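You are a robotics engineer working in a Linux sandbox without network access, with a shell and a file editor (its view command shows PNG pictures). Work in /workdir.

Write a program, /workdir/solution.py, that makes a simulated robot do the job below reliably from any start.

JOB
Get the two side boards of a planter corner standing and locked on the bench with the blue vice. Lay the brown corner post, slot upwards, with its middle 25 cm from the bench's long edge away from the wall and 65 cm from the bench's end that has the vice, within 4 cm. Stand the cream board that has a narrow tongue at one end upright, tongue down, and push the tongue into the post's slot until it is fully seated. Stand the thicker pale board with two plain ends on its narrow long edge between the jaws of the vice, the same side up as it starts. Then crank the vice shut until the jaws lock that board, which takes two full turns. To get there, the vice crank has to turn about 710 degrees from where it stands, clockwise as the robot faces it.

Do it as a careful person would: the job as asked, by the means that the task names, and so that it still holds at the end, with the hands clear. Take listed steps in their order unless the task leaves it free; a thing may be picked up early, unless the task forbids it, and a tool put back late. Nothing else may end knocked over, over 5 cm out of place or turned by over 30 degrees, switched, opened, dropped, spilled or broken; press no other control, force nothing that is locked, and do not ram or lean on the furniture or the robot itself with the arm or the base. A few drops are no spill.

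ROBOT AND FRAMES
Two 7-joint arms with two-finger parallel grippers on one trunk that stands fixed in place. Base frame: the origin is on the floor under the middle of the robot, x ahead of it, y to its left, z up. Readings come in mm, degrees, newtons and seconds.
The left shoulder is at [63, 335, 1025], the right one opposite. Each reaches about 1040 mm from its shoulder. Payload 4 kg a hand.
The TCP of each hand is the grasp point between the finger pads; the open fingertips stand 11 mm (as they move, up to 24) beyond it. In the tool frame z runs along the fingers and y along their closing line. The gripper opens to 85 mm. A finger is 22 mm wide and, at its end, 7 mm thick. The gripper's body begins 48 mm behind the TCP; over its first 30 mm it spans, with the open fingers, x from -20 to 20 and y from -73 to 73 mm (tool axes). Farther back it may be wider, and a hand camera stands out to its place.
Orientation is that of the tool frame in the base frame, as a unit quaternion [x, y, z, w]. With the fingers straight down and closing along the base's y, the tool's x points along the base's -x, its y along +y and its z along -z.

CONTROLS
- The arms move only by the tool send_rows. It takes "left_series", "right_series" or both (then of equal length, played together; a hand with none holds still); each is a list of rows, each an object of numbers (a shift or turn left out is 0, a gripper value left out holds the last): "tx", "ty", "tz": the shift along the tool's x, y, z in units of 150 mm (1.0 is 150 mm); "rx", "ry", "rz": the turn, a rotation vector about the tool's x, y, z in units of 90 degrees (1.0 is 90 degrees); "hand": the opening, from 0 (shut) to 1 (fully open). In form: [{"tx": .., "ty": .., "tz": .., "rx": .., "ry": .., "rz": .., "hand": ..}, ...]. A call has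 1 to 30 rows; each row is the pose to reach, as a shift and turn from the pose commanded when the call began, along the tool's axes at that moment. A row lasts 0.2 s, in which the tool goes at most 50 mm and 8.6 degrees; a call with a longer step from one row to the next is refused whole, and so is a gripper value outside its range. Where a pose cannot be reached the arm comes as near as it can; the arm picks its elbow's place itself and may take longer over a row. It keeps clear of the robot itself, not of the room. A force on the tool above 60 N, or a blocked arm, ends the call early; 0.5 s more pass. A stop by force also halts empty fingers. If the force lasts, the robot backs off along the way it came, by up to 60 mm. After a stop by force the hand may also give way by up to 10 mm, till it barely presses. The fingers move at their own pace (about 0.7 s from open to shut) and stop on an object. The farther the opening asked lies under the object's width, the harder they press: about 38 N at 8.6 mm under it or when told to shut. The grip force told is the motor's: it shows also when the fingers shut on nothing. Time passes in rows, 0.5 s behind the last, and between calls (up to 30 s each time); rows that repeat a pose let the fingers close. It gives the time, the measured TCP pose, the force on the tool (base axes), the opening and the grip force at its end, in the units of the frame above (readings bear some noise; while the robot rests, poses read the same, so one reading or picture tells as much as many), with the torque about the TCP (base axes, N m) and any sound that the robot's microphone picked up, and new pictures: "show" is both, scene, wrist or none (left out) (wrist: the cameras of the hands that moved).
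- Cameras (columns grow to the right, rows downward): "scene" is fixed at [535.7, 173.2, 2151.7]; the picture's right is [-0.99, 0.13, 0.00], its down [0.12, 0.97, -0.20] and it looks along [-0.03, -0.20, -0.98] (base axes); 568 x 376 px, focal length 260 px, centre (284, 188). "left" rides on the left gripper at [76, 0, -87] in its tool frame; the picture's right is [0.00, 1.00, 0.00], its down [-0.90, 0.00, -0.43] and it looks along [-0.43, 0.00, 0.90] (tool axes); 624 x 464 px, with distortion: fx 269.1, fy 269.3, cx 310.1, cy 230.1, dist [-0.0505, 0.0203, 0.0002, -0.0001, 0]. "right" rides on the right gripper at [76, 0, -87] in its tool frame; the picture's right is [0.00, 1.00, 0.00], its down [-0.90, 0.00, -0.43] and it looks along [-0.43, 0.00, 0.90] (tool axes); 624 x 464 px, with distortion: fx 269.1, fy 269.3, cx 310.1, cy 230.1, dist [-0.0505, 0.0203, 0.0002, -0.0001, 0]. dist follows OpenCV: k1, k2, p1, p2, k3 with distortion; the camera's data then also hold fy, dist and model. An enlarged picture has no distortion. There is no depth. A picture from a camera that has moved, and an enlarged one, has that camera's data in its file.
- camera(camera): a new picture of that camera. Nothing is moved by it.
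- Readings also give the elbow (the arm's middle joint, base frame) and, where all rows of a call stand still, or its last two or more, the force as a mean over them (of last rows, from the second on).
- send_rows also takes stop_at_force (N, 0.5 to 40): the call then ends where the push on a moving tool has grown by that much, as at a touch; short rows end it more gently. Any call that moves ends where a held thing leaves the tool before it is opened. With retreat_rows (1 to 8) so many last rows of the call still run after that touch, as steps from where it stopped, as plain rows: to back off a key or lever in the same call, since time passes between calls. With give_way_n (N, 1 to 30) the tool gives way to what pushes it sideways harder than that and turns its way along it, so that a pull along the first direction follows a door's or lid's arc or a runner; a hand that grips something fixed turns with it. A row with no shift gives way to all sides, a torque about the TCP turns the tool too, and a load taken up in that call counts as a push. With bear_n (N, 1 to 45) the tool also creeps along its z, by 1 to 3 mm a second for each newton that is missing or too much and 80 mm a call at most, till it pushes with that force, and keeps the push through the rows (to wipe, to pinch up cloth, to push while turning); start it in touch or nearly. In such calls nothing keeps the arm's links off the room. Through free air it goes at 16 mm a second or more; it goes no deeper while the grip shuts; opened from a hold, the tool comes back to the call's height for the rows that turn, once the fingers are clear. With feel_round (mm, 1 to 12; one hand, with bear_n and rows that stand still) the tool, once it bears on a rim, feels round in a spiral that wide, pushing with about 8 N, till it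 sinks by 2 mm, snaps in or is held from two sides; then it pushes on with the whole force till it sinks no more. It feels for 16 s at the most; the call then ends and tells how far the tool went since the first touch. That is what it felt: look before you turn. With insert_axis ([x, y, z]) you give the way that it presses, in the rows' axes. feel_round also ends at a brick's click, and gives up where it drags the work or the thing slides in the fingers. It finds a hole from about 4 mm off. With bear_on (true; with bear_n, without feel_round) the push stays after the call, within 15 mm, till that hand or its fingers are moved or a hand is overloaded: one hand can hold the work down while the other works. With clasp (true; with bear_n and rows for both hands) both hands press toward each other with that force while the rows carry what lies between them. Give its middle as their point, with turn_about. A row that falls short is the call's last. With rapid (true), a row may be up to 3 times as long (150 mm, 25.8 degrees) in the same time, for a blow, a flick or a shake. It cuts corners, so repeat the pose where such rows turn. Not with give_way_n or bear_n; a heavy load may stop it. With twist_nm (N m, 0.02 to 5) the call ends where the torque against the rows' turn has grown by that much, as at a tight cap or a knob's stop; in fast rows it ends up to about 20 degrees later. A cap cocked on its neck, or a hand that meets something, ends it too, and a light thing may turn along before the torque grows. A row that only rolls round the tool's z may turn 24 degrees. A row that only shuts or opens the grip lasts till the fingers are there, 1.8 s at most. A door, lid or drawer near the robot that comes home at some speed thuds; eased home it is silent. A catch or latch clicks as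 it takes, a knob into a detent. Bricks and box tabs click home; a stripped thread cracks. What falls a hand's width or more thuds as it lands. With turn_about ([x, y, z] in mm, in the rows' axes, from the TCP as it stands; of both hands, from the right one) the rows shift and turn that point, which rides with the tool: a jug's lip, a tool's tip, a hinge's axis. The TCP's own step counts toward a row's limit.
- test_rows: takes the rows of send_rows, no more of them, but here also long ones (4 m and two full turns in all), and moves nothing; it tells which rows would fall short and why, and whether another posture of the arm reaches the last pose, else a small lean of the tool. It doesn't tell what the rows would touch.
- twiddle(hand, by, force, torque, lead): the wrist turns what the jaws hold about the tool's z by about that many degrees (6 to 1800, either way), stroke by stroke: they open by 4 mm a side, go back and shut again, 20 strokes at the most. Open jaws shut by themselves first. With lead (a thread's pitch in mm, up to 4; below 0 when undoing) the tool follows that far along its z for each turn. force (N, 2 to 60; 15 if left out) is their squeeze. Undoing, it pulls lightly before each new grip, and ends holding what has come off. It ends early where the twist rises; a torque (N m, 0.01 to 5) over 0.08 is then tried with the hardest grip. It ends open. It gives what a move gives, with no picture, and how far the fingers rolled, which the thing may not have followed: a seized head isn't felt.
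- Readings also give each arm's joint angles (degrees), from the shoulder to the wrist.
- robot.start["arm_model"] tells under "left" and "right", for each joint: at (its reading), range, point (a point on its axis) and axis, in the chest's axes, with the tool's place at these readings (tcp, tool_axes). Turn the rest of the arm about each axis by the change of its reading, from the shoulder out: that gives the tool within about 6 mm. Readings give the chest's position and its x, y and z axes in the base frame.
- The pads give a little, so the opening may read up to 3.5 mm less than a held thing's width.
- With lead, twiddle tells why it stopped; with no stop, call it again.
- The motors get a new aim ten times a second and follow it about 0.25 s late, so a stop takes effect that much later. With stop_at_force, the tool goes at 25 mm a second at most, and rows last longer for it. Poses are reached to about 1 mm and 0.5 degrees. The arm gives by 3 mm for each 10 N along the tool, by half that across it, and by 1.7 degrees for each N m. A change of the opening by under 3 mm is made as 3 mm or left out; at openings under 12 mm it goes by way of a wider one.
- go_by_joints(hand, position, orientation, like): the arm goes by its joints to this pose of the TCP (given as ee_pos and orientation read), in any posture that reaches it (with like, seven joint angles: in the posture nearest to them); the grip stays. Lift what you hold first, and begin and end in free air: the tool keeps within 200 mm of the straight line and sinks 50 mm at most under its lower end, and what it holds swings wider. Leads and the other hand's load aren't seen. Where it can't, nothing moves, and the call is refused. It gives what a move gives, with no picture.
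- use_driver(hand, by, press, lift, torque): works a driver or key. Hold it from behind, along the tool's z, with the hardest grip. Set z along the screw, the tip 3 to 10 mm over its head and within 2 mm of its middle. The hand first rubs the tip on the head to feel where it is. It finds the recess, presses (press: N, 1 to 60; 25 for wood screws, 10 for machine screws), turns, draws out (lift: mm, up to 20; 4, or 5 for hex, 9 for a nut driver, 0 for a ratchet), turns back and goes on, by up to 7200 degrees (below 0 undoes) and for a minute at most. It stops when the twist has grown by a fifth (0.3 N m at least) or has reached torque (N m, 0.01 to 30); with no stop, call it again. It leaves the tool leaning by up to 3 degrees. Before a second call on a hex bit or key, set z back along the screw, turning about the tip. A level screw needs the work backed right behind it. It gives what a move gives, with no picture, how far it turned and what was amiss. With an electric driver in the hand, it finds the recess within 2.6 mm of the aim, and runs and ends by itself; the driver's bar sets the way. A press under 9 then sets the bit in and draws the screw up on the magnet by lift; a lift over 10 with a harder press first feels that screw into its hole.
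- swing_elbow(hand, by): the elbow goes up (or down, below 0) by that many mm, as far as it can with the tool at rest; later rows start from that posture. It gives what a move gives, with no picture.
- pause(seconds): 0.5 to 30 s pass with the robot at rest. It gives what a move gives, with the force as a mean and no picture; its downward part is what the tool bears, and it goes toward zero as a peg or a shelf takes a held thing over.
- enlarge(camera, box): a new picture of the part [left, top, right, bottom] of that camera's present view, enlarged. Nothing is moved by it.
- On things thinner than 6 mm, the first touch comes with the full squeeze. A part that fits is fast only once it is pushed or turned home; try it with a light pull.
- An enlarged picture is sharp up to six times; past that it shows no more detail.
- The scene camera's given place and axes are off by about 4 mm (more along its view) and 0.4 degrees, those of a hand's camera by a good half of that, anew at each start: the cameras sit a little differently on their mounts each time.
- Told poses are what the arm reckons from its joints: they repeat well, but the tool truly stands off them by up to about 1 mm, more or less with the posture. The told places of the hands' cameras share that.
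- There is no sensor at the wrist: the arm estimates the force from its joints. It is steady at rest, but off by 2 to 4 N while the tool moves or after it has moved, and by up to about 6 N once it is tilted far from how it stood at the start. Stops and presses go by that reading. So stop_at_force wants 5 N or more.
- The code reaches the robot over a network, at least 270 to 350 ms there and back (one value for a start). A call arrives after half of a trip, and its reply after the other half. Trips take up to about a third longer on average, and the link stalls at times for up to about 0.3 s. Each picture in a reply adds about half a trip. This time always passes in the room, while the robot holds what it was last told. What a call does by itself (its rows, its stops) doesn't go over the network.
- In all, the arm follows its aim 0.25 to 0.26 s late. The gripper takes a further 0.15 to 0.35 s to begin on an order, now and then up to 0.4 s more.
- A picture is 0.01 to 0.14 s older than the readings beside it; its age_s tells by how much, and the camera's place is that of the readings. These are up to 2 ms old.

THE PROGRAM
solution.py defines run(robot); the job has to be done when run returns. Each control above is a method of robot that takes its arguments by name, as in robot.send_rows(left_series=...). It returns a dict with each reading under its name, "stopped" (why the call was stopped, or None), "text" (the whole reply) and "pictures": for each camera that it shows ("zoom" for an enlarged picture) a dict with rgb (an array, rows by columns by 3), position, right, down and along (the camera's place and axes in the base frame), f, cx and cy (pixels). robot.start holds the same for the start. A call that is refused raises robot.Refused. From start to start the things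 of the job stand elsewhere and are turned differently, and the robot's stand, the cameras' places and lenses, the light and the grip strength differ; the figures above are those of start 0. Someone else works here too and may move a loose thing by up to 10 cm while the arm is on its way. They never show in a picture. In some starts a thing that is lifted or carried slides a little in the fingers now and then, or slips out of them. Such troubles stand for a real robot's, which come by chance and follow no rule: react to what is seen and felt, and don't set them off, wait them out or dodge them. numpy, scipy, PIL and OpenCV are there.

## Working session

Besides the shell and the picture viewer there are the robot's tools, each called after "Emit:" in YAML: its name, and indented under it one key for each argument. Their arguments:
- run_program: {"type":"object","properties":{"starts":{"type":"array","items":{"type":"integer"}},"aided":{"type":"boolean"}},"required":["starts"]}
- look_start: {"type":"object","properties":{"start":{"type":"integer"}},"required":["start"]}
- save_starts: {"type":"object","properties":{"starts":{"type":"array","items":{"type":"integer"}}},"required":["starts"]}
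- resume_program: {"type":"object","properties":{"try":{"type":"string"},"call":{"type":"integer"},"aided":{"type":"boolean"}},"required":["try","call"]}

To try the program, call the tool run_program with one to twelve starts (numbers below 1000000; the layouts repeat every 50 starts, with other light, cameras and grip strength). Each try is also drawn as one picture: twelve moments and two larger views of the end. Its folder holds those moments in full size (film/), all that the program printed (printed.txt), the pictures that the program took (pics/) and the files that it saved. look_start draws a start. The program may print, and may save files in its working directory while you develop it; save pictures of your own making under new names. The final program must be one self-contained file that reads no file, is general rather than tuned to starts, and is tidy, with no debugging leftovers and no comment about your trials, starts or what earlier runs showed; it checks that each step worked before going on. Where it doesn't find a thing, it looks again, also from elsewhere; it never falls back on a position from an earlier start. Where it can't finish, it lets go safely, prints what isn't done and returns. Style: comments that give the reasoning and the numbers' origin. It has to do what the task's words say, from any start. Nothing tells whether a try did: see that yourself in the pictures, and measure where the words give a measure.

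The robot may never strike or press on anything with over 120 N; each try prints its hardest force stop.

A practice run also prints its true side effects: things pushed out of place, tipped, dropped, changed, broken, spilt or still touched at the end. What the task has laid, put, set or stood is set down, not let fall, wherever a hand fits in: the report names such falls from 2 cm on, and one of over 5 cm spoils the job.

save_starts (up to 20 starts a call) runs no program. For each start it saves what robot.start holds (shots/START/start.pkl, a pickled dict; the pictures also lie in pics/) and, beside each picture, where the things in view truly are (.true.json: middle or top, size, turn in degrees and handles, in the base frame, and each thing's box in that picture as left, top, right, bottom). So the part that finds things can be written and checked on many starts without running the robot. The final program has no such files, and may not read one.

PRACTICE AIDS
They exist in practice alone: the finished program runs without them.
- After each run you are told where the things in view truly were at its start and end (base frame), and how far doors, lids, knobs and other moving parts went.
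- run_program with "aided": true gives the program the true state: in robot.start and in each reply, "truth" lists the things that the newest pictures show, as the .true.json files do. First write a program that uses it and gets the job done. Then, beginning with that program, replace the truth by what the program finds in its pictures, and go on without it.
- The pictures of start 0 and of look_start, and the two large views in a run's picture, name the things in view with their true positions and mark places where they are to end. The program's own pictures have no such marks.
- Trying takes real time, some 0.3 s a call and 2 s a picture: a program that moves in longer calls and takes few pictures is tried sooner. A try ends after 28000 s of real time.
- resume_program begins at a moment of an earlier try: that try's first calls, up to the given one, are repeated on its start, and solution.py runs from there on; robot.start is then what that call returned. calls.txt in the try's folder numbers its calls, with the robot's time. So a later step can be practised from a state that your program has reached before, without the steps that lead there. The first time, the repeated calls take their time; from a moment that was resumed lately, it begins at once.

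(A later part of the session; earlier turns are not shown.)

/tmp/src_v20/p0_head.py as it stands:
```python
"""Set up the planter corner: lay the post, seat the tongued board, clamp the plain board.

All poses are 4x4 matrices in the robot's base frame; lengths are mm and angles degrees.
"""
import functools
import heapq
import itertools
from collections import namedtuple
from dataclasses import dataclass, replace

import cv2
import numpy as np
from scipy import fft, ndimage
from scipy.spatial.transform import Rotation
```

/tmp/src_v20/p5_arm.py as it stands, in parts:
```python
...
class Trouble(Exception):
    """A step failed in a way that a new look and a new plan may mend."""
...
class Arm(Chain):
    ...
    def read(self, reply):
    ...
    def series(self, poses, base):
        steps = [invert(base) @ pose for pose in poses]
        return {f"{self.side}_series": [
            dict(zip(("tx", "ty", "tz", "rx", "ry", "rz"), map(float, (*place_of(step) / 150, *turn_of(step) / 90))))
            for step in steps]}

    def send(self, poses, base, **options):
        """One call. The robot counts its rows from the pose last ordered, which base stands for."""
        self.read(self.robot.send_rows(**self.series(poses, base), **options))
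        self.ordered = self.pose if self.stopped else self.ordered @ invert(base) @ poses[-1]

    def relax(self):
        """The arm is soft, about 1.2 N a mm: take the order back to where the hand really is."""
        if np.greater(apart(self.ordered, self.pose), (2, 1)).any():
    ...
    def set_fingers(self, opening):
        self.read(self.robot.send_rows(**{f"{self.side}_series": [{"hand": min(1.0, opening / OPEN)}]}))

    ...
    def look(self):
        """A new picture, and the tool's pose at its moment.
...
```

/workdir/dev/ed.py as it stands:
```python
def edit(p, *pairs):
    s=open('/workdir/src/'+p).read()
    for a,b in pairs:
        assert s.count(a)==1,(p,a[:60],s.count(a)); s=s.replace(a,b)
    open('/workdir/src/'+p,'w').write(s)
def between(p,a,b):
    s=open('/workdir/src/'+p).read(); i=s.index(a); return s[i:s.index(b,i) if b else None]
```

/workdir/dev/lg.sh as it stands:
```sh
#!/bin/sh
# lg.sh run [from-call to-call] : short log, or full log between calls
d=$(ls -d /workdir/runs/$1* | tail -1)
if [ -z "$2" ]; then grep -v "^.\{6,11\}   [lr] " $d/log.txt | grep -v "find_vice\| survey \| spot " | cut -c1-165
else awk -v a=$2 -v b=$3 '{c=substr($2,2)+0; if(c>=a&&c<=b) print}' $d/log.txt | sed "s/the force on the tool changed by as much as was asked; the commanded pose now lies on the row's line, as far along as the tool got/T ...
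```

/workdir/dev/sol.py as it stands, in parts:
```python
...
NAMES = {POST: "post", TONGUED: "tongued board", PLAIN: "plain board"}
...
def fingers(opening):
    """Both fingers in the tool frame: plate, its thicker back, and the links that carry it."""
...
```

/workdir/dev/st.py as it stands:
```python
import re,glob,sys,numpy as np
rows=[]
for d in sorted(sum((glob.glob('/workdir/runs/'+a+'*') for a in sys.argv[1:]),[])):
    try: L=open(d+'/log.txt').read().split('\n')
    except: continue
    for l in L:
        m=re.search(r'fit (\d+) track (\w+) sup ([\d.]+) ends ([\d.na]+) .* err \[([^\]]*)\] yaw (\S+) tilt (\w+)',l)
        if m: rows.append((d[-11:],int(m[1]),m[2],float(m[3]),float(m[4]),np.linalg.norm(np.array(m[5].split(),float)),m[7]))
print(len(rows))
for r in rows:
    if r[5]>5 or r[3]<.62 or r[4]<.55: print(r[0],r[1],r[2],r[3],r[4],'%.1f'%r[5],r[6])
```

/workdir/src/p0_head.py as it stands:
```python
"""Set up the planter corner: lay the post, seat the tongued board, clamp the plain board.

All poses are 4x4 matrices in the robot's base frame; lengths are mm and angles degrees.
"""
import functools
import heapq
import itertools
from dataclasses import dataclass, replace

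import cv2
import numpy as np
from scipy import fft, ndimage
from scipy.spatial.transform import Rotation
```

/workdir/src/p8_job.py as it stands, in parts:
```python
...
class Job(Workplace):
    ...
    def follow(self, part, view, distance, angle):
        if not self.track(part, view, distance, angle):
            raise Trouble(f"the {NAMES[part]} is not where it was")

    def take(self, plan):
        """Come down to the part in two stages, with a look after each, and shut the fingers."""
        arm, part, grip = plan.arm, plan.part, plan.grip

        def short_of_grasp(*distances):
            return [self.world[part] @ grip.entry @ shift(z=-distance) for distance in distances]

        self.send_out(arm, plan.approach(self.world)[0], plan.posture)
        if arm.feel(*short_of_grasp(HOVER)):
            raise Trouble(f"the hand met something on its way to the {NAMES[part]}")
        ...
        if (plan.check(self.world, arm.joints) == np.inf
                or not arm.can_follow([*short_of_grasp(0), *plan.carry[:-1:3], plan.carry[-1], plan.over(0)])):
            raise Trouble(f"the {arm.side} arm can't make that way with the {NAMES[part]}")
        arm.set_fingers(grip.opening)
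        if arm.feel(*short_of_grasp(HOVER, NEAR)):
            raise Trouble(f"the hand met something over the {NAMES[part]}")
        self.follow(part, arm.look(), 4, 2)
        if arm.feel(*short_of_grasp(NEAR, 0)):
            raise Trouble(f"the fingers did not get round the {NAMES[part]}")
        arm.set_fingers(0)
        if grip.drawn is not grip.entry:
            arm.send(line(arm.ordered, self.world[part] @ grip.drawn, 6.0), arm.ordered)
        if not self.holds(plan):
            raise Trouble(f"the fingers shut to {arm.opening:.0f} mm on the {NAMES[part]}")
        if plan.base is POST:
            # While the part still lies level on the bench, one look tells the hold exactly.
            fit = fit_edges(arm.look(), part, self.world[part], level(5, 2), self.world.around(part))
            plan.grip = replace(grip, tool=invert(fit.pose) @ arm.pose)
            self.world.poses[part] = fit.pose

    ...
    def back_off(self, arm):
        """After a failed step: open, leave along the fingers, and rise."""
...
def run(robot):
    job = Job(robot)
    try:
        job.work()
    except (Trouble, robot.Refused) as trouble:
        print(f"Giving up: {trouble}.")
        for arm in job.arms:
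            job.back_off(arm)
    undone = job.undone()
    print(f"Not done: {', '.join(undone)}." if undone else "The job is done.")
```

Emit:
run_program:
  starts: [22,24,30,38]
  aided: true

```text
start 22: the program ran to its end; ended at 465 s after 168 calls; force stops 0; side effects: none; picture: runs/024_start22/film.png
truly, at the start (base frame, mm): mortised post middle [659.0, 124.0, 882.0], turned 9.0 degrees; joinery bench top top [880.0, 450.0, 850.0], turned -90.0 degrees; tenoned rail middle [595.0, 584.0, 865.0], turned -129.0 degrees; mortise top [659.0, 124.0, 875.0], turned 9.0 degrees; door rail middle [795.0, -96.0, 885.0], turned 152.0 degrees; vice jaws top [636.0, -330.0, 900.0], turned -90.0 degrees; vice crank middle [449.0, -330.0, 974.0], turned to 0.0 degrees (shut 0.0, open 1800.0); vice jaw middle [586.0, -330.0, 930.0], slid to 0.0 (shut 0.0, open 50.0)
truly, at the end (base frame, mm): mortised post middle [761.0, 99.0, 882.0], turned 15.0 degrees; joinery bench top top [880.0, 450.0, 850.0], turned -90.0 degrees; tenoned rail middle [761.0, 99.0, 976.0], turned -130.0 degrees; door rail middle [646.0, -332.0, 935.0], turned -90.0 degrees; vice jaws top [636.0, -330.0, 900.0], turned -90.0 degrees; vice crank middle [449.0, -325.0, 974.0], turned to 713.9 degrees (shut 0.0, open 1800.0)
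truly, parts that move: vice crank turns from 0 (shut) to 1800 (open) degrees: 0 at the start, 0 to 713.9 on the way, 713.9 at the end; vice jaw slides from 0 (shut) to 50 (open) mm: 0 at the start, 0 to 19.8 on the way, 19.8 at the end; wax warmer switch turns from 0 (shut) to 90 (open) degrees: 0 at the start, 0 to 0 on the way, 0 at the end; radio volume knob turns from 0 (shut) to 270 (open) degrees: 0 at the start, 0 to 0 on the way, 0 at the end; radio tuning knob turns from 0 (shut) to 270 (open) degrees: 0 at the start, 0 to 0 on the way, 0 at the end; disc drawer slides from 0 (shut) to 359 (open) mm: 0 at the start, 0 to 0 on the way, 0 at the end
Trying again: the tongued board is not where it was.
The job is done.
pobL4.6 t30 x-1 h0 | tobL0.4 t0 x0 l-6 h0 | toSL0.7 t35 x-15 h139 | toSL0.7 t35 x-15 h139 | plVR2.5 t-30 x5 h60 | crank left 0.6 [0.42, -0.31, -0.85] sim 465 s, 168 calls, 33 pics

start 24: the program ran to its end; ended at 486 s after 174 calls; force stops 0; side effects: none; picture: runs/024_start24/film.png
truly, at the start (base frame, mm): mortised post middle [345.0, 437.0, 882.0], turned -78.0 degrees; joinery bench top top [198.0, 905.0, 850.0], turned -45.0 degrees; tenoned rail middle [163.0, 714.0, 865.0], turned -107.0 degrees; mortise top [345.0, 437.0, 875.0], turned -78.0 degrees; door rail middle [548.0, 667.0, 885.0], turned 53.0 degrees; vice jaws top [577.0, 181.0, 900.0], turned -45.0 degrees; vice crank middle [445.0, 49.0, 974.0], turned to 0.0 degrees (shut 0.0, open 1800.0)
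truly, at the end (base frame, mm): mortised post middle [360.0, 568.0, 882.0], turned -120.0 degrees; joinery bench top top [198.0, 905.0, 850.0], turned -45.0 degrees; tenoned rail middle [360.0, 568.0, 976.0], turned -164.0 degrees; door rail middle [584.0, 187.0, 935.0], turned 135.0 degrees; vice crank middle [441.0, 52.0, 974.0], turned to 714.3 degrees (shut 0.0, open 1800.0)
truly, parts that move: vice crank turns from 0 (shut) to 1800 (open) degrees: 0 at the start, 0 to 714.3 on the way, 714.3 at the end; vice jaw slides from 0 (shut) to 50 (open) mm: 0 at the start, 0 to 19.8 on the way, 19.8 at the end; radio volume knob turns from 0 (shut) to 270 (open) degrees: 0 at the start, 0 to 0 on the way, 0 at the end; radio tuning knob turns from 0 (shut) to 270 (open) degrees: 0 at the start, 0 to 0 on the way, 0 at the end; wax warmer switch turns from 0 (shut) to 90 (open) degrees: 0 at the start, 0 to 0 on the way, 0 at the end
Trying again: the fingers did not get round the tongued board.
The job is done.
pobL4.2 t0 x0 h0 | tobL-0.7 t0 x0 l-12 h0 | toSL1.5 t25 x-14 h135 | tobL-1.3 t0 x0 l-12 h0 | toSL1.5 t25 x-14 h133 | plVL1.1 t0 x0 h60 | crank left 0.5 [0.42, -0.0, -0.91] sim 486 s, 174 calls, 38 pics

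start 30: the program ran to its end; ended at 378 s after 139 calls; force stops 0; side effects: none; picture: runs/024_start30/film.png
truly, at the start (base frame, mm): mortised post middle [427.0, 512.0, 882.0], turned 97.0 degrees; joinery bench top top [198.0, 905.0, 850.0], turned -45.0 degrees; tenoned rail middle [230.0, 696.0, 865.0], turned -118.0 degrees; mortise top [427.0, 512.0, 875.0], turned 97.0 degrees; door rail middle [647.0, 654.0, 885.0], turned 0.0 degrees; vice jaws top [577.0, 181.0, 900.0], turned -45.0 degrees; vice crank middle [445.0, 49.0, 974.0], turned to 0.0 degrees (shut 0.0, open 1800.0); vice jaw middle [542.0, 146.0, 930.0], slid to 0.0 (shut 0.0, open 50.0)
truly, at the end (base frame, mm): mortised post middle [357.0, 570.0, 882.0], turned 74.0 degrees; joinery bench top top [198.0, 905.0, 850.0], turned -45.0 degrees; tenoned rail middle [357.0, 570.0, 976.0], turned 28.0 degrees; door rail middle [583.0, 189.0, 935.0], turned -45.0 degrees; vice crank middle [441.0, 52.0, 974.0], turned to 714.3 degrees (shut 0.0, open 1800.0)
truly, parts that move: vice crank turns from 0 (shut) to 1800 (open) degrees: 0 at the start, 0 to 714.3 on the way, 714.3 at the end; vice jaw slides from 0 (shut) to 50 (open) mm: 0 at the start, 0 to 19.8 on the way, 19.8 at the end; radio volume knob turns from 0 (shut) to 270 (open) degrees: 0 at the start, 0 to 0 on the way, 0 at the end; radio tuning knob turns from 0 (shut) to 270 (open) degrees: 0 at the start, 0 to 0 on the way, 0 at the end
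The job is done.
pobL4.3 t0 x0 h0 | tobL-0.4 t0 x0 l-12 h0 | toSL1.2 t35 x-15 h142 | plVL1.2 t15 x-3 h60 | crank left 0.5 [0.42, -0.0, -0.91] sim 377 s, 139 calls, 27 pics

start 38: the program ran to its end; ended at 544 s after 196 calls; force stops 0; side effects: none; picture: runs/024_start38/film.png
truly, at the start (base frame, mm): mortised post middle [527.0, 497.0, 882.0], turned 133.0 degrees; joinery bench top top [304.0, 940.0, 850.0], turned -45.0 degrees; tenoned rail middle [333.0, 789.0, 865.0], turned -80.0 degrees; mortise top [527.0, 497.0, 875.0], turned 133.0 degrees; door rail middle [573.0, 746.0, 885.0], turned -111.0 degrees; vice jaws top [683.0, 216.0, 900.0], turned -45.0 degrees; vice crank middle [551.0, 84.0, 974.0], turned to 0.0 degrees (shut 0.0, open 1800.0)
truly, at the end (base frame, mm): mortised post middle [460.0, 603.0, 882.0], turned 75.0 degrees; joinery bench top top [304.0, 940.0, 850.0], turned -45.0 degrees; tenoned rail middle [460.0, 603.0, 976.0], turned -4.0 degrees; door rail middle [689.0, 224.0, 935.0], turned 135.0 degrees; vice crank middle [547.0, 88.0, 974.0], turned to 714.2 degrees (shut 0.0, open 1800.0)
truly, parts that move: vice crank turns from 0 (shut) to 1800 (open) degrees: 0 at the start, 0 to 714.2 on the way, 714.2 at the end; vice jaw slides from 0 (shut) to 50 (open) mm: 0 at the start, 0 to 19.8 on the way, 19.8 at the end; radio volume knob turns from 0 (shut) to 270 (open) degrees: 0 at the start, 0 to 0 on the way, 0 at the end; radio tuning knob turns from 0 (shut) to 270 (open) degrees: 0 at the start, 0 to 0 on the way, 0 at the end; wax warmer switch turns from 0 (shut) to 90 (open) degrees: 0 at the start, 0 to 0 on the way, 0 at the end
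Trying again: the plain board is not where it was.
Trying again: the left hand was stopped (stopped in row 6 (left hand): the held thing left the tool; the commanded pose is now the measured one).
The job is done.
plbL2.6 t15 x-3 h30 | pobL4.4 t0 x0 h0 | pobL4.9 t0 x0 h0 | tobL-0.9 t0 x0 l-12 h0 | toSL1.2 t35 x-15 h142 | plVL2.6 t-15 x3 h0 | crank left 0.5 [0.42, -0.0, -0.91] sim 544 s, 196 calls, 38 pics
```

```bash
cd /workdir/dev; sh lg.sh 024_start24 40 75 | cut -c1-170; echo; sh lg.sh 024_start22 | sed -n 5,16p;  echo; sh lg.sh 024_start38 | sed -n 1,24p
```

```text
  126 c40 fit 11 track tongued sup 0.83 ends 0.71 by [0.2 0.3 0. ] [0.  0.  0.1] err [ 0.3 -0.4  0. ] yaw -0.5 tilt 0/0.0
  131 c41   l 14 feel  [165.1 713.5 881.6] F [-1.3 -1.1  0.6] w 77.2 0.0  
  133 c42   l 1  {'hand': 0.0} [165.6 713.9 881.7] F [-1.6 -1.2  0.2] w 59.2 37.6 HELD ten [-1  0 17] z865 t0 
  134 c43   l 3   [172.3 712.9 892.7] F [-0.9  0.  -0.9] w 59.2 37.9 HELD ten [-1  0 17] z876 t0 
  136 c44   l 3   [170.5 710.9 922.9] F [-1.1 -0.3 -1.3] w 59.2 38.2 HELD ten [-1  1 17] z906 t0 
  141 c45   l 22   [163.2 715.1 917.9] F [-0.6 -1.6 -2.4] w 59.2 37.1 HELD ten [ 0  1 17] z901 t12 
  144 c46   l 13 feel  [163.  715.7 886.8] F [-1.  -0.4 -1.1] w 58.8 37.2 HELD ten [-1  1 17] z870 t11 stopped in row 9 (left hand): TOUCH
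  145 c47   l 1  {'hand': 0.9058823529411765} [163.  714.8 886.9] F [-1.1 -0.2 -0.3] w 76.8 0.1  
  148 c48   l 8   [163.3 714.7 997.4] F [-0.4  0.2  0.2] w 76.8 0.1  
  149 c49   l 1  {'hand': 1.0} [163.1 714.7 997. ] F [-0.5  0.2  0.4] w 84.7 0.2  
  149 c50 fit 12 track tongued sup 0.73 ends 0.67 by [-1.3  1.5  0. ] [ 0.   0.  -0.3] err [-2.  -1.2  0. ] yaw -0.6 tilt 0/0.0
  152 c51   l 8   [ 164.3  716.6 1220. ] F [-1.9 -0.5 -0.4] w 84.7 0.1  
  160 c53 spot 13 post sup 0.96 ends 0.93 err [-0.8 -2.2  0.5] yaw 0.5 tilt 0/0.0
  160 c53 spot 13 tongued sup 0.94 ends 0.89 err [-3.1 -2.6  0. ] yaw -0.2 tilt 0/0.0
  160 c53 spot 13 plain sup 0.82 ends 0.95 err [ 0.2 -1.9  0. ] yaw 0.7 tilt 0/0.0
  160 c53 PLAN toSL1.5 t25 x-14 h135 1s
  173 c55   l 30 feel  [ 112.   698.7 1072.3] F [-0.9 -1.2  1.7] w 84.7 0.1  
  177 c56   l 18 feel  [109.4 684.  984.2] F [-1.3 -0.2  0.6] w 84.7 0.1  
  177 c57 fit 14 track tongued sup 0.81 ends 0.91 by [ 2.6 -0.7  0. ] [0.  0.  0.1] err [ 0.5 -0.4  0. ] yaw -0.4 tilt 0/0.0
  180 c59   l 1  {'hand': 0.8705882352941177} [109.6 684.  984.5] F [-1.4 -0.2  0.8] w 74.1 0.1  
  183 c60   l 11 feel  [129.1 694.3 944.3] F [-1.9 -1.   1.2] w 74.1 0.2  
  183 c61 fit 15 track tongued sup 0.77 ends 0.83 by [ 0.1 -0.2  0. ] [0. 0. 0.] err [ 0.8 -0.5  0. ] yaw -0.4 tilt 0/0.0
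  187 c62   l 14 feel  [146.1 706.6 897.8] F [-3.2 -0.3  4.1] w 74.1 0.4 HELD ten [-28  68  23] z865 t0 stopped in row 13 (left hand): TOUCH
  187 c62 ## Trying again: the fingers did not get round the tongued board.
  189 c63   l 5   [122.9 692.2 956.5] F [-1.3 -1.9  0.8] w 74.1 0.0  
  192 c64   l 9   [ 129.3  724.2 1220.2] F [-2.2  0.1  1.1] w 74.1 0.1  
  193 c65   l 1  {'hand': 1.0} [ 129.3  724.2 1219.9] F [-2.3 -0.2  1.5] w 84.7 0.2  
  203 c69 fit 17 track post sup 0.92 ends 0.86 by [1.1 0.1 0. ] [0. 0. 0.] err [1.1 1.6 0.5] yaw -0.2 tilt 0/0.0
  213 c75 spot 18 tongued sup 0.91 ends 0.93 err [-0.2  0.8  0. ] yaw -0.1 tilt 0/0.0
  213 c75 spot 19 tongued sup 0.81 ends 0.92 err [-0.3 -0.1  0. ] yaw -0.6 tilt 0/0.0
  213 c75 fit 18 track tongued sup 0.90 ends 0.93 by [-0.3  0.4 -0. ] [ 0.  -0.  -0.2] err [-0.2  0.8  0. ] yaw -0.1 tilt 0/0.0
  213 c75 spot 16 plain sup 0.82 ends 0.95 err [ 0.2 -1.9  0. ] yaw 0.7 tilt 0/0.0
  213 c75 PLAN tobL-1.3 t0 x0 l-12 h0 4s

  121 c37 PLAN tobL0.4 t0 x0 l-6 h0 3s
  142 c42 fit 10 track tongued sup 0.75 ends 0.74 by [0.1 0.2 0. ] [0. 0. 0.] err [-0.7 -0.6  0. ] yaw 0.2 tilt 0/0.0
  147 c46 fit 11 track tongued sup 0.75 ends 0.69 by [ 0.1 -0.1  0. ] [0. 0. 0.] err [-0.9 -0.7  0. ] yaw 0.2 tilt 0/0.0
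  172 c56 fit 12 track tongued sup 0.75 ends 0.72 by [1.  0.1 0. ] [0.  0.  0.2] err [0.4 0.5 0. ] yaw 0.3 tilt 0/0.0
  183 c60 PLAN toSL0.7 t35 x-15 h139 2s
  205 c65 fit 14 track tongued sup 0.75 ends 0.74 by [-0.3  0.4  0. ] [0. 0. 0.] err [-0.1  0.4  0. ] yaw 0.4 tilt 0/0.0
  210 c69 fit 15 track tongued sup 0.24 ends 0.03 by [-0.6 -1.5  0. ] [ 0.   0.  -0.1] err [-27.8 -82.7   0. ] yaw 0.3 tilt 0/0.0
  210 c69 ## Trying again: the tongued board is not where it was.
  230 c78 fit 17 track post sup 0.84 ends 0.74 by [ 0.2 -0.2  0. ] [ 0.   0.  -0.1] err [-0.5 -0.8  0.5] yaw -0.5 tilt 0/0.0
  245 c87 fit 18 track tongued sup 0.94 ends 0.89 by [ 0.6 -0.2  0. ] [ 0.   0.  -0.3] err [-0.3  0.1  0. ] yaw 0.4 tilt 0/0.0
  245 c87 PLAN toSL0.7 t35 x-15 h139 2s
  282 c92 fit 21 track tongued sup 0.75 ends 0.74 by [ 0.4 -0.3  0. ] [ 0.   0.  -0.1] err [0.1 0.4 0. ] yaw 0.3 tilt 0/0.0

   47 c16 PLAN plbL2.6 t15 x-3 h30 14s
   74 c21 fit 6 track plain sup 0.79 ends 0.95 by [-0.2  0.1  0. ] [0.  0.  0.1] err [ 0.7 -1.5  0. ] yaw 0.2 tilt 0/0.0
   79 c25 fit 7 track plain sup 0.07 ends nan by [ 0.  -3.3  0. ] [0.  0.  0.2] err [-79.3  53.3   0. ] yaw 3.4 tilt 0/0.0
   79 c25 ## Trying again: the plain board is not where it was.
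  111 c40 fit 9 track plain sup 0.87 ends 0.90 by [ 0.6 -0.2 -0. ] [-0.  -0.  -0.1] err [ 0.  -1.9  0. ] yaw 0.3 tilt 0/0.0
  111 c40 PLAN pobL4.4 t0 x0 h0 6s
  151 c45 fit 12 track post sup 0.85 ends 0.89 by [ 0.3 -0.3  0. ] [0.  0.  0.2] err [-0.4 -0.9  0.5] yaw -0.2 tilt 0/0.0
  156 c49 fit 13 track post sup 0.82 ends 0.95 by [ 0.1 -0.3  0. ] [0.  0.  0.1] err [-0.3 -0.6  0.5] yaw -0.1 tilt 0/0.0
  166 c53 ## Trying again: the left hand was stopped (stopped in row 6 (left hand): the held thing left the tool; the commanded pose is now the measured one).
  198 c68 fit 15 track post sup 0.94 ends 0.87 by [ 0.   0.9 -0. ] [ 0.  -0.  -0.2] err [-0.2 -1.6  0.5] yaw 0.2 tilt 0/0.0
  198 c68 PLAN pobL4.9 t0 x0 h0 10s
  238 c73 fit 18 track post sup 0.90 ends 0.88 by [ 0.7 -0.8  0. ] [-0.  0.  0.] err [ 0.2 -0.6  0.5] yaw 0.2 tilt 0/0.0
  243 c77 fit 19 track post sup 0.85 ends 0.95 by [ 0.   0.1 -0. ] [-0.   0.   0.1] err [ 0.1 -0.6  0.5] yaw 0.4 tilt 0/0.0
  261 c86 fit 20 track post sup 0.93 ends 0.91 by [-1.5  0.1  0. ] [ 0.   0.  -0.6] err [-0.  -0.   0.5] yaw -0.6 tilt 0/0.0
  272 c90 PLAN tobL-0.9 t0 x0 l-12 h0 3s
  296 c95 fit 22 track tongued sup 0.78 ends 0.85 by [-1.4  0.1  0. ] [ 0.   0.  -0.4] err [-0.2  0.9  0. ] yaw -0.6 tilt 0/0.0
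  302 c99 fit 23 track tongued sup 0.84 ends 0.80 by [-0.1 -0.2  0. ] [0.  0.  0.2] err [-0.4  1.   0. ] yaw -0.3 tilt 0/0.0
  323 c109 fit 24 track tongued sup 0.76 ends 0.76 by [-1.5  1.6  0. ] [ 0.   0.  -0.1] err [-0.  -0.5  0. ] yaw -0.3 tilt 0/0.0
  333 c113 PLAN toSL1.2 t35 x-15 h142 2s
  354 c118 fit 26 track tongued sup 0.74 ends 0.69 by [0.5 0.3 0. ] [ 0.   0.  -0.1] err [ 0.4 -0.1  0. ] yaw -0.4 tilt 0/0.0
  359 c122 fit 27 track tongued sup 0.78 ends 0.87 by [-1.3 -0.   0. ] [0. 0. 0.] err [-0.8 -0.5  0. ] yaw -0.4 tilt 0/0.0
  366 c125 fit 28 take tongued sup 0.83 ends 0.79 by [ 0.5 -0.2  0. ] [0.  0.  0.1] err [-0.3 -0.6  0. ] yaw -0.3 tilt 0/0.0
  374 c128 fit 29 see_held tongued sup 0.73 ends 0.78 by [ 1.1  0.  -1.8] [-0.  -0.1  0. ] err [ 1.7 -1.5 -0.3] yaw 21.3 tilt 90/89.9
  378 c131 fit 30 see_held tongued sup 0.80 ends 0.84 by [-0.6  0.  -0.5] [ 0. -1.  0.] err [ 2.9 -1.3  0.3] yaw 28.3 tilt 90/88.8
```

```bash
cd /workdir/dev; cat > /tmp/e.py <<'E'
import sys; sys.path.insert(0,'/workdir/dev')
from ed import *
edit('p0_head.py',("import functools\n","import contextlib\nimport functools\n"))
edit('p5_arm.py',
("""        self.read(self.robot.send_rows(**self.series(poses, base), **options))
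""","""        try:
            self.read(self.robot.send_rows(**self.series(poses, base), **options))
        except self.robot.Refused as refusal:
            raise Trouble(f"the robot refused a move ({refusal})") from refusal
"""))
edit('p8_job.py',
('''        """Come down to the part in two stages, with a look after each, and shut the fingers."""''',
 '''        """Come down to the part in three stages, with a look after each, and shut the fingers."""'''),
("""            raise Trouble(f"the fingers did not get round the {NAMES[part]}")
        arm.set_fingers(0)
""","""            raise Trouble(f"the fingers did not get round the {NAMES[part]}")
        self.follow(part, arm.look(), 4, 2)
        arm.set_fingers(0)
"""),
("""        for arm in job.arms:
            job.back_off(arm)
""","""        for arm in job.arms:
            with contextlib.suppress(Trouble, robot.Refused):
                job.back_off(arm)
"""))
E
python3 /tmp/e.py; sh mk.sh
```

```text
(no output)
```

Emit:
run_program:
  starts: [23,25,26,27,28,29,31,32]
  aided: true

```text
start 23: the program ran to its end; ended at 675 s after 223 calls; force stops 0; side effects: none; picture: runs/025_start23/film.png
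truly, at the start (base frame, mm): mortised post middle [586.0, 47.0, 882.0], turned 99.0 degrees; joinery bench top top [830.0, 550.0, 850.0], turned -90.0 degrees; tenoned rail middle [593.0, 611.0, 865.0], turned 155.0 degrees; mortise top [586.0, 47.0, 875.0], turned 99.0 degrees; door rail middle [982.0, 93.0, 885.0], turned 112.0 degrees; vice jaws top [586.0, -230.0, 900.0], turned -90.0 degrees; vice crank middle [399.0, -230.0, 974.0], turned to 0.0 degrees (shut 0.0, open 1800.0); vice jaw middle [536.0, -230.0, 930.0], slid to 0.0 (shut 0.0, open 50.0)
truly, at the end (base frame, mm): mortised post middle [706.0, 200.0, 882.0], turned 105.0 degrees; joinery bench top top [830.0, 550.0, 850.0], turned -90.0 degrees; tenoned rail middle [706.0, 200.0, 976.0], turned -74.0 degrees; mortise top [706.0, 200.0, 875.0], turned 105.0 degrees; door rail middle [596.0, -231.0, 935.0], turned 90.0 degrees; vice crank middle [399.0, -225.0, 974.0], turned to 714.1 degrees (shut 0.0, open 1800.0)
truly, parts that move: vice crank turns from 0 (shut) to 1800 (open) degrees: 0 at the start, 0 to 714.1 on the way, 714.1 at the end; vice jaw slides from 0 (shut) to 50 (open) mm: 0 at the start, 0 to 19.8 on the way, 19.8 at the end; wax warmer switch turns from 0 (shut) to 90 (open) degrees: 0 at the start, 0 to 0 on the way, 0 at the end; radio volume knob turns from 0 (shut) to 270 (open) degrees: 0 at the start, 0 to 0 on the way, 0 at the end; radio tuning knob turns from 0 (shut) to 270 (open) degrees: 0 at the start, 0 to 0 on the way, 0 at the end
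Trying again: the post is not where it was.
Trying again: the tongued board is not where it was.
The job is done.
plbL8.9 t-33 x5 l-45 h8 | pobL4.3 t-15 x0 h0 | pobL4.4 t-15 x0 h0 | tobL2.9 t0 x46 h0 | toSL1.0 t35 x-15 h125 | tobL1.4 t0 x-49 h0 | toSL1.1 t35 x-15 h142 | plVL3.4 t-45 x8 h120 | crank left 0.5 [0.42, -0.0, -0.91] sim 674 s, 223 calls, 55 pics

start 25: the program ran to its end; ended at 462 s after 150 calls; force stops 0; side effects: none; picture: runs/025_start25/film.png
truly, at the start (base frame, mm): mortised post middle [291.0, 579.0, 882.0], turned 170.0 degrees; joinery bench top top [233.0, 940.0, 850.0], turned -45.0 degrees; tenoned rail middle [91.0, 766.0, 865.0], turned -124.0 degrees; mortise top [291.0, 579.0, 875.0], turned 170.0 degrees; door rail middle [506.0, 645.0, 885.0], turned -43.0 degrees; vice jaws top [612.0, 216.0, 900.0], turned -45.0 degrees; vice crank middle [480.0, 84.0, 974.0], turned to 0.0 degrees (shut 0.0, open 1800.0)
truly, at the end (base frame, mm): mortised post middle [395.0, 604.0, 882.0], turned 150.0 degrees; joinery bench top top [233.0, 940.0, 850.0], turned -45.0 degrees; tenoned rail middle [395.0, 604.0, 976.0], turned 166.0 degrees; mortise top [395.0, 604.0, 875.0], turned 150.0 degrees; door rail middle [620.0, 222.0, 935.0], turned -45.0 degrees; vice crank middle [477.0, 88.0, 974.0], turned to 714.2 degrees (shut 0.0, open 1800.0)
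truly, parts that move: vice crank turns from 0 (shut) to 1800 (open) degrees: 0 at the start, 0 to 714.2 on the way, 714.2 at the end; vice jaw slides from 0 (shut) to 50 (open) mm: 0 at the start, 0 to 19.8 on the way, 19.8 at the end; radio volume knob turns from 0 (shut) to 270 (open) degrees: 0 at the start, 0 to 0 on the way, 0 at the end; wax warmer switch turns from 0 (shut) to 90 (open) degrees: 0 at the start, 0 to 0 on the way, 0 at the end; radio tuning knob turns from 0 (shut) to 270 (open) degrees: 0 at the start, 0 to 0 on the way, 0 at the end
Trying again: the post is not where it was.
The job is done.
pobL6.4 t0 x0 h0 | pobL6.4 t0 x0 h0 | tobL1.7 t0 x0 h0 | toSL1.8 t45 x-16 h144 | plVL4.1 t0 x0 h60 | crank left 0.5 [0.42, -0.0, -0.91] sim 462 s, 150 calls, 36 pics

start 26: the program ran to its end; ended at 455 s after 156 calls; force stops 0; side effects: none; picture: runs/025_start26/film.png
truly, at the start (base frame, mm): mortised post middle [374.0, 388.0, 882.0], turned -71.0 degrees; joinery bench top top [198.0, 905.0, 850.0], turned -45.0 degrees; tenoned rail middle [197.0, 655.0, 865.0], turned -9.0 degrees; mortise top [374.0, 388.0, 875.0], turned -71.0 degrees; door rail middle [629.0, 533.0, 885.0], turned -146.0 degrees; vice jaws top [577.0, 181.0, 900.0], turned -45.0 degrees; vice crank middle [445.0, 49.0, 974.0], turned to 0.0 degrees (shut 0.0, open 1800.0)
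truly, at the end (base frame, mm): mortised post middle [357.0, 568.0, 882.0], turned -150.0 degrees; joinery bench top top [198.0, 905.0, 850.0], turned -45.0 degrees; tenoned rail middle [357.0, 568.0, 976.0], turned 20.0 degrees; mortise top [357.0, 568.0, 875.0], turned -150.0 degrees; door rail middle [584.0, 188.0, 935.0], turned 135.0 degrees; vice crank middle [441.0, 53.0, 974.0], turned to 713.9 degrees (shut 0.0, open 1800.0)
truly, parts that move: vice crank turns from 0 (shut) to 1800 (open) degrees: 0 at the start, 0 to 713.9 on the way, 713.9 at the end; vice jaw slides from 0 (shut) to 50 (open) mm: 0 at the start, 0 to 19.8 on the way, 19.8 at the end; radio tuning knob turns from 0 (shut) to 270 (open) degrees: 0 at the start, 0 to 0 on the way, 0 at the end; radio volume knob turns from 0 (shut) to 270 (open) degrees: 0 at the start, 0 to 0 on the way, 0 at the end; wax warmer switch turns from 0 (shut) to 90 (open) degrees: 0 at the start, 0 to 0 on the way, 0 at the end
Trying again: the post is not where it was.
Trying again: the left hand was stopped (stopped in row 5 (left hand): the held thing left the tool; the commanded pose is now the measured one).
The job is done.
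pobL1.3 t0 x0 h0 | pobL1.3 t0 x0 h0 | toSL1.0 t35 x-15 h115 | toSL1.6 t35 x-15 h78 | plVL0.9 t0 x0 h45 | crank left 0.5 [0.42, -0.0, -0.91] sim 455 s, 156 calls, 40 pics

start 27: the program ran to its end; ended at 446 s after 158 calls; force stops 0; side effects: none; picture: runs/025_start27/film.png
truly, at the start (base frame, mm): mortised post middle [575.0, 301.0, 882.0], turned 83.0 degrees; joinery bench top top [830.0, 500.0, 850.0], turned -90.0 degrees; tenoned rail middle [734.0, 300.0, 865.0], turned -73.0 degrees; mortise top [575.0, 301.0, 875.0], turned 83.0 degrees; door rail middle [755.0, 35.0, 885.0], turned 9.0 degrees; vice jaws top [586.0, -280.0, 900.0], turned -90.0 degrees; vice crank middle [399.0, -280.0, 974.0], turned to 0.0 degrees (shut 0.0, open 1800.0); vice jaw middle [536.0, -280.0, 930.0], slid to 0.0 (shut 0.0, open 50.0)
truly, at the end (base frame, mm): mortised post middle [706.0, 150.0, 882.0], turned 135.0 degrees; joinery bench top top [830.0, 500.0, 850.0], turned -90.0 degrees; tenoned rail middle [706.0, 150.0, 976.0], turned -149.0 degrees; mortise top [706.0, 150.0, 875.0], turned 135.0 degrees; door rail middle [596.0, -279.0, 935.0], turned 90.0 degrees; vice crank middle [399.0, -275.0, 974.0], turned to 714.1 degrees (shut 0.0, open 1800.0)
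truly, parts that move: vice crank turns from 0 (shut) to 1800 (open) degrees: 0 at the start, 0 to 714.1 on the way, 714.1 at the end; vice jaw slides from 0 (shut) to 50 (open) mm: 0 at the start, 0 to 19.8 on the way, 19.8 at the end; radio tuning knob turns from 0 (shut) to 270 (open) degrees: 0 at the start, 0 to 0 on the way, 0 at the end; radio volume knob turns from 0 (shut) to 270 (open) degrees: 0 at the start, 0 to 0 on the way, 0 at the end; wax warmer switch turns from 0 (shut) to 90 (open) degrees: 0 at the start, 0 to 0 on the way, 0 at the end
Trying again: the post is not where it was.
The job is done.
plbR1.1 t30 x-5 h0 | pobL2.4 t-15 x0 h0 | pobL2.5 t-15 x0 h0 | toSL1.1 t35 x-15 h97 | plVR1.1 t15 x-3 h45 | crank left 0.6 [0.42, -0.31, -0.85] sim 445 s, 158 calls, 37 pics

start 28: the program ran to its end; ended at 554 s after 181 calls; force stops 0; side effects: none; picture: runs/025_start28/film.png
truly, at the start (base frame, mm): mortised post middle [719.0, 17.0, 882.0], turned 95.0 degrees; joinery bench top top [880.0, 500.0, 850.0], turned -90.0 degrees; tenoned rail middle [578.0, 464.0, 865.0], turned 141.0 degrees; mortise top [719.0, 17.0, 875.0], turned 95.0 degrees; door rail middle [925.0, 204.0, 885.0], turned 96.0 degrees; vice jaws top [636.0, -280.0, 900.0], turned -90.0 degrees; vice crank middle [449.0, -280.0, 974.0], turned to 0.0 degrees (shut 0.0, open 1800.0); vice jaw middle [586.0, -280.0, 930.0], slid to 0.0 (shut 0.0, open 50.0)
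truly, at the end (base frame, mm): mortised post middle [754.0, 153.0, 882.0], turned -164.0 degrees; joinery bench top top [880.0, 500.0, 850.0], turned -90.0 degrees; tenoned rail middle [754.0, 153.0, 976.0], turned 106.0 degrees; door rail middle [646.0, -279.0, 935.0], turned 90.0 degrees; vice jaws top [636.0, -280.0, 900.0], turned -90.0 degrees; vice crank middle [449.0, -275.0, 974.0], turned to 714.0 degrees (shut 0.0, open 1800.0)
truly, parts that move: vice crank turns from 0 (shut) to 1800 (open) degrees: 0 at the start, 0 to 714 on the way, 714 at the end; vice jaw slides from 0 (shut) to 50 (open) mm: 0 at the start, 0 to 19.8 on the way, 19.8 at the end; radio volume knob turns from 0 (shut) to 270 (open) degrees: 0 at the start, 0 to 0 on the way, 0 at the end; radio tuning knob turns from 0 (shut) to 270 (open) degrees: 0 at the start, 0 to 0 on the way, 0 at the end; wax warmer switch turns from 0 (shut) to 90 (open) degrees: 0 at the start, 0 to 0 on the way, 0 at the end
Trying again: the left hand was stopped (stopped in row 3 (left hand): the held thing left the tool; the commanded pose is now the measured one).
Trying again: the plain board is not where it was.
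The job is done.
plbL7.4 t0 x0 l35 h62 | plbL7.3 t0 x0 l35 h62 | plbL6.8 t-26 x5 l-15 h30 | pobL3.2 t-30 x1 h0 | toSL1.7 t25 x-14 h129 | plVR0.8 t0 x0 h30 | crank left 0.6 [0.42, -0.31, -0.85] sim 553 s, 181 calls, 43 pics

start 29: the program ran to its end; ended at 369 s after 137 calls; force stops 0; side effects: none; picture: runs/025_start29/film.png
truly, at the start (base frame, mm): mortised post middle [621.0, 246.0, 882.0], turned -52.0 degrees; joinery bench top top [830.0, 500.0, 850.0], turned -90.0 degrees; tenoned rail middle [570.0, 521.0, 865.0], turned 48.0 degrees; mortise top [621.0, 246.0, 875.0], turned -52.0 degrees; door rail middle [909.0, 206.0, 885.0], turned -50.0 degrees; vice jaws top [586.0, -280.0, 900.0], turned -90.0 degrees; vice crank middle [399.0, -280.0, 974.0], turned to 0.0 degrees (shut 0.0, open 1800.0); vice jaw middle [536.0, -280.0, 930.0], slid to 0.0 (shut 0.0, open 50.0)
truly, at the end (base frame, mm): mortised post middle [706.0, 153.0, 882.0], turned 0.0 degrees; joinery bench top top [830.0, 500.0, 850.0], turned -90.0 degrees; tenoned rail middle [706.0, 153.0, 976.0], turned 51.0 degrees; mortise top [706.0, 153.0, 875.0], turned 0.0 degrees; door rail middle [596.0, -279.0, 935.0], turned -90.0 degrees; vice crank middle [399.0, -275.0, 974.0], turned to 714.2 degrees (shut 0.0, open 1800.0)
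truly, parts that move: vice crank turns from 0 (shut) to 1800 (open) degrees: 0 at the start, 0 to 714.2 on the way, 714.2 at the end; vice jaw slides from 0 (shut) to 50 (open) mm: 0 at the start, 0 to 19.8 on the way, 19.8 at the end; wax warmer switch turns from 0 (shut) to 90 (open) degrees: 0 at the start, 0 to 0 on the way, 0 at the end; radio volume knob turns from 0 (shut) to 270 (open) degrees: 0 at the start, 0 to 0 on the way, 0 at the end; radio tuning knob turns from 0 (shut) to 270 (open) degrees: 0 at the start, 0 to 0 on the way, 0 at the end
The job is done.
plbL7.0 t-30 x5 l-35 h62 | pobL1.5 t-15 x0 h0 | toSL1.0 t35 x-15 h137 | plVR1.0 t0 x0 h45 | crank left 0.6 [0.42, -0.31, -0.85] sim 368 s, 137 calls, 30 pics

start 31: the program ran to its end; ended at 718 s after 245 calls; force stops 0; side effects: none; picture: runs/025_start31/film.png
truly, at the start (base frame, mm): mortised post middle [678.0, 21.0, 882.0], turned -150.0 degrees; joinery bench top top [830.0, 500.0, 850.0], turned -90.0 degrees; tenoned rail middle [719.0, 280.0, 865.0], turned -89.0 degrees; mortise top [678.0, 21.0, 875.0], turned -150.0 degrees; door rail middle [921.0, 40.0, 885.0], turned 114.0 degrees; vice jaws top [586.0, -280.0, 900.0], turned -90.0 degrees; vice crank middle [399.0, -280.0, 974.0], turned to 0.0 degrees (shut 0.0, open 1800.0); vice jaw middle [536.0, -280.0, 930.0], slid to 0.0 (shut 0.0, open 50.0)
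truly, at the end (base frame, mm): mortised post middle [705.0, 150.0, 882.0], turned -135.0 degrees; tenoned rail middle [705.0, 150.0, 976.0], turned -166.0 degrees; door rail middle [596.0, -281.0, 935.0], turned -90.0 degrees; vice crank middle [399.0, -275.0, 974.0], turned to 714.1 degrees (shut 0.0, open 1800.0)
truly, parts that move: vice crank turns from 0 (shut) to 1800 (open) degrees: 0 at the start, 0 to 714.1 on the way, 714.1 at the end; vice jaw slides from 0 (shut) to 50 (open) mm: 0 at the start, 0 to 19.8 on the way, 19.8 at the end; radio volume knob turns from 0 (shut) to 270 (open) degrees: 0 at the start, 0 to 0 on the way, 0 at the end; radio tuning knob turns from 0 (shut) to 270 (open) degrees: 0 at the start, 0 to 0 on the way, 0 at the end; wax warmer switch turns from 0 (shut) to 90 (open) degrees: 0 at the start, 0 to 0 on the way, 0 at the end
Trying again: the left hand was stopped (stopped in row 3 (left hand): the held thing left the tool; the commanded pose is now the measured one).
Trying again: the left arm can't make that way with the tongued board.
The job is done.
tobL1.5 t0 x0 h0 | pobL6.5 t-15 x0 h0 | plbL7.4 t-30 x5 l-35 h2 | toSL1.9 t35 x-15 h142 | toSL2.0 t25 x-14 h136 | tobL0.4 t0 x0 h0 | toSL1.8 t25 x-14 h136 | plVR1.4 t-15 x3 h60 | crank left 0.6 [0.42, -0.31, -0.85] sim 717 s, 245 calls, 65 pics

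start 32: the program ran to its end; ended at 458 s after 171 calls; force stops 0; side effects: none; picture: runs/025_start32/film.png
truly, at the start (base frame, mm): mortised post middle [603.0, 0.0, 882.0], turned -174.0 degrees; joinery bench top top [830.0, 550.0, 850.0], turned -90.0 degrees; tenoned rail middle [666.0, 420.0, 865.0], turned 118.0 degrees; mortise top [603.0, 0.0, 875.0], turned -174.0 degrees; door rail middle [772.0, 175.0, 885.0], turned 30.0 degrees; vice jaws top [586.0, -230.0, 900.0], turned -90.0 degrees; vice crank middle [399.0, -230.0, 974.0], turned to 0.0 degrees (shut 0.0, open 1800.0); vice jaw middle [536.0, -230.0, 930.0], slid to 0.0 (shut 0.0, open 50.0)
truly, at the end (base frame, mm): mortised post middle [705.0, 202.0, 882.0], turned -165.0 degrees; joinery bench top top [830.0, 550.0, 850.0], turned -90.0 degrees; tenoned rail middle [705.0, 202.0, 976.0], turned 98.0 degrees; mortise top [705.0, 202.0, 875.0], turned -165.0 degrees; door rail middle [596.0, -228.0, 935.0], turned 90.0 degrees; vice crank middle [399.0, -225.0, 974.0], turned to 714.1 degrees (shut 0.0, open 1800.0)
truly, parts that move: vice crank turns from 0 (shut) to 1800 (open) degrees: 0 at the start, 0 to 714.1 on the way, 714.1 at the end; vice jaw slides from 0 (shut) to 50 (open) mm: 0 at the start, 0 to 19.8 on the way, 19.8 at the end; radio volume knob turns from 0 (shut) to 270 (open) degrees: 0 at the start, 0 to 0 on the way, 0 at the end; radio tuning knob turns from 0 (shut) to 270 (open) degrees: 0 at the start, 0 to 0 on the way, 0 at the end
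Trying again: the hand lost the crank after 488 degrees.
The job is done.
plbL2.1 t30 x-5 h20 | pobL4.4 t15 x0 h0 | tobL1.0 t0 x0 h0 | toSL0.8 t35 x-15 h137 | plVL1.6 t-45 x8 h60 | crank left 0.5 [0.42, -0.0, -0.91] | crank left 0.6 [0.42, -0.31, -0.85] sim 457 s, 171 calls, 37 pics
```

```bash
cd /workdir/dev; python3 st.py 025; for s in 23 25 26 27; do sh lg.sh 025_start$s | grep -B1 "post is not"; done; echo; sh lg.sh 025_start23 | grep -B3 -A6 "tongued board is not"; echo; sh lg.sh 025_start31 | grep -B2 -A7 "was stopped"; echo; sh lg.sh 025_start32 140 160 | cut -c1-230
```

```text
186
025_start23 12 post 0.64 0.48 1.7 0
025_start23 13 post 0.46 0.91 3.4 0
025_start23 18 post 0.75 0.48 1.2 0
025_start23 19 post 0.78 0.48 0.6 0
025_start23 21 post 0.79 0.47 0.7 0
025_start23 25 tongued 0.63 0.42 1.6 0
025_start23 29 tongued 0.07 0.06 69.5 0
025_start23 47 tongued 0.7 0.48 0.4 90
025_start23 52 plain 0.57 0.82 0.5 0
025_start25 7 post 0.17 0.11 70.1 0
025_start26 7 post 0.18 0.07 96.2 0
025_start27 13 post 0.47 0.47 2.7 0
025_start28 7 plain 0.83 0.5 2.2 0
025_start28 14 plain 0.37 0.17 83.9 0
025_start29 8 plain 0.55 0.82 2.6 0
025_start29 9 plain 0.72 0.47 1.9 0
025_start29 27 plain 0.64 0.51 2.3 0
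  170 c46 fit 13 track post sup 0.46 ends 0.91 by [1.7 0.7 0. ] [0.  0.  0.2] err [-2.4  2.4  0.5] yaw 0.4 tilt 0/0.0
  170 c46 ## Trying again: the post is not where it was.
   84 c20 fit 7 track post sup 0.17 ends 0.11 by [ 0.7 -1.9  0. ] [0.  0.  0.1] err [ 35.5 -60.5   0.5] yaw -1.6 tilt 0/0.0
   84 c20 ## Trying again: the post is not where it was.
   74 c20 fit 7 track post sup 0.18 ends 0.07 by [-0.1 -0.9  0. ] [ 0.   0.  -0.2] err [-31.7 -90.8   0.5] yaw -0.1 tilt 0/0.0
   74 c20 ## Trying again: the post is not where it was.
  143 c45 fit 13 track post sup 0.47 ends 0.47 by [1.7 1.5 0. ] [ 0.   0.  -0.1] err [-1.8  1.9  0.5] yaw -0.1 tilt 0/0.0
  143 c45 ## Trying again: the post is not where it was.

  342 c100 PLAN toSL1.0 t35 x-15 h125 2s
  363 c104 fit 28 track tongued sup 0.78 ends 0.83 by [0.7 1.4 0. ] [ 0.  0. -0.] err [-0.2  1.3  0. ] yaw -0.2 tilt 0/0.0
  368 c108 fit 29 track tongued sup 0.07 ends 0.06 by [1.9 0.3 0. ] [0.  0.  0.3] err [-21.6  66.1   0. ] yaw 2.0 tilt 0/0.0
  368 c108 ## Trying again: the tongued board is not where it was.
  387 c116 fit 31 track post sup 0.84 ends 0.79 by [ 2.3 -0.1  0. ] [0. 0. 0.] err [0.  2.  0.5] yaw 0.0 tilt 0/0.0
  399 c122 fit 32 track tongued sup 0.95 ends 0.93 by [ 0.1  0.1 -0. ] [0.  0.  0.1] err [-0.4  2.1 -0.4] yaw -0.3 tilt 0/3.7
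  399 c122 PLAN tobL1.4 t0 x-49 h0 1s
  434 c126 fit 35 track tongued sup 0.77 ends 0.74 by [-0.3  0.1  0. ] [ 0.   0.  -0.1] err [0.1 0.8 0.1] yaw -0.2 tilt 0/1.1
  441 c130 fit 36 track tongued sup 0.72 ends 0.67 by [-0.1  0.1  0. ] [ 0.   0.  -0.1] err [0.1 1.  0.1] yaw -0.3 tilt 0/1.1
  447 c132 fit 37 track tongued sup 0.87 ends nan by [-0.1 -0.   0. ] [-0.  -0.  -0.1] err [-2.3  3.9 -0.6] yaw -0.3 tilt 0/2.1

  353 c109 fit 32 track tongued sup 0.80 ends 0.82 by [ 0.2 -0.1  0. ] [ 0.  0. -0.] err [0.2 0.5 0. ] yaw -0.0 tilt 0/0.0
  356 c111 fit 33 take tongued sup 0.80 ends 0.82 by [0.1 0.4 0. ] [0.  0.  0.1] err [0.4 0.9 0. ] yaw 0.1 tilt 0/0.0
  358 c112 ## Trying again: the left hand was stopped (stopped in row 3 (left hand): the held thing left the tool; the commanded pose is now the measured one).
  375 c119 fit 35 track post sup 0.90 ends 0.83 by [ 0.1 -0.2  0. ] [0. 0. 0.] err [0.6 0.3 0.5] yaw -0.4 tilt 0/0.0
  386 c125 fit 36 track tongued sup 0.96 ends 0.93 by [-0.7 -0.6 -0. ] [-0.   0.  -0.2] err [-0.9  0.9  0. ] yaw -0.4 tilt 0/0.0
  386 c125 PLAN toSL2.0 t25 x-14 h136 1s
  418 c129 fit 39 track tongued sup 0.81 ends 0.92 by [0.7 0.2 0. ] [-0.  0. -0.] err [-0.2  1.   0. ] yaw -0.4 tilt 0/0.0
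  418 c129 ## Trying again: the left arm can't make that way with the tongued board.
  436 c136 fit 41 track post sup 0.91 ends 0.84 by [-0.   0.2  0. ] [ 0.  0. -0.] err [0.8 0.2 0.5] yaw -0.4 tilt 0/0.0
  447 c142 fit 42 track tongued sup 0.96 ends 0.92 by [-0.6  0.2 -0. ] [ 0.  -0.  -0.1] err [-0.6  1.3  0. ] yaw -0.5 tilt 0/0.0

  390 c140   l 11   [ 285.7 -202.9 1219.7] F [-1.1 -0.1 -0.5] w 59.8 0.1  
  391 c141   l 1  {'hand': 1.0} [ 285.9 -203.1 1220. ] F [-1.5 -0.3 -0.8] w 84.7 0.1  
  400 c143 spot 35 post sup 0.91 ends 0.82 err [-1.  -1.1  0.5] yaw -0.7 tilt 0/0.0
  400 c143 PLAN crank left 0.6 [0.42, -0.31, -0.85] 2s
  414 c145   l 9   [ 312.3 -260.4  965.4] F [-1.3  0.6  0.5] w 85.3 0.0  
  416 c148   l 2   [ 331.4 -284.1  941.9] F [-2.1 -0.9  0.8] w 84.7 0.0  
  419 c149   l 13 feel  [ 358.3 -304.6  888.2] F [-1.9  0.  -0.5] w 84.7 0.0  
  421 c150   l 1  {'hand': 0.0} [ 358.1 -304.9  888.9] F [-0.8 -2.2  0. ] w 23.5 31.9 HELD doo [-239   56   34] z935 t0 
  424 c151   l 12   [ 356.9 -194.7  848.1] F [-0.7 -8.6 -1.4] w 23.5 31.7 HELD doo [-243  -60   35] z935 t0 
  428 c152   l 12   [ 356.3 -150.4  953.6] F [ 0.2 -4.  -9.6] w 23.1 31.7 HELD doo [-199  -66  137] z935 t0 
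  430 c153   l 5   [ 357.  -180.9 1000.8] F [-4.8  9.9  2.4] w 23.5 31.4 HELD doo [-183  -22  171] z935 t0 
  431 c154   l 1   [ 356.8 -184.5 1002.5] F [-5.2  8.9  2.1] w 23.1 32.5 HELD doo [-183  -18  171] z935 t0 
  432 c155   l 1   [ 356.9 -187.4 1003.8] F [-6.  10.9  1.8] w 23.1 31.8 HELD doo [-183  -16  171] z935 t0 
  433 c156   l 1   [ 357.1 -190.5 1005.1] F [-6.3 12.5  2. ] w 23.1 32.0 HELD doo [-183  -13  171] z935 t0 
  434 c157   l 1   [ 357.  -196.  1007.5] F [-6.2 10.7  2.8] w 23.5 31.8 HELD doo [-182   -7  172] z935 t0 
  435 c158   l 1   [ 357.  -201.  1008.7] F [-4.6 11.   2.7] w 23.5 31.5 HELD doo [-183   -2  172] z935 t0 
  436 c159   l 1   [ 357.  -205.8 1009.6] F [-5.   9.4  1.4] w 23.5 31.1 HELD doo [-183    3  171] z935 t0 
  437 c160   l 1   [ 357.3 -208.7 1010.1] F [-5.5  9.9  0.5] w 23.5 31.7 HELD doo [-183    7  170] z935 t0 
```

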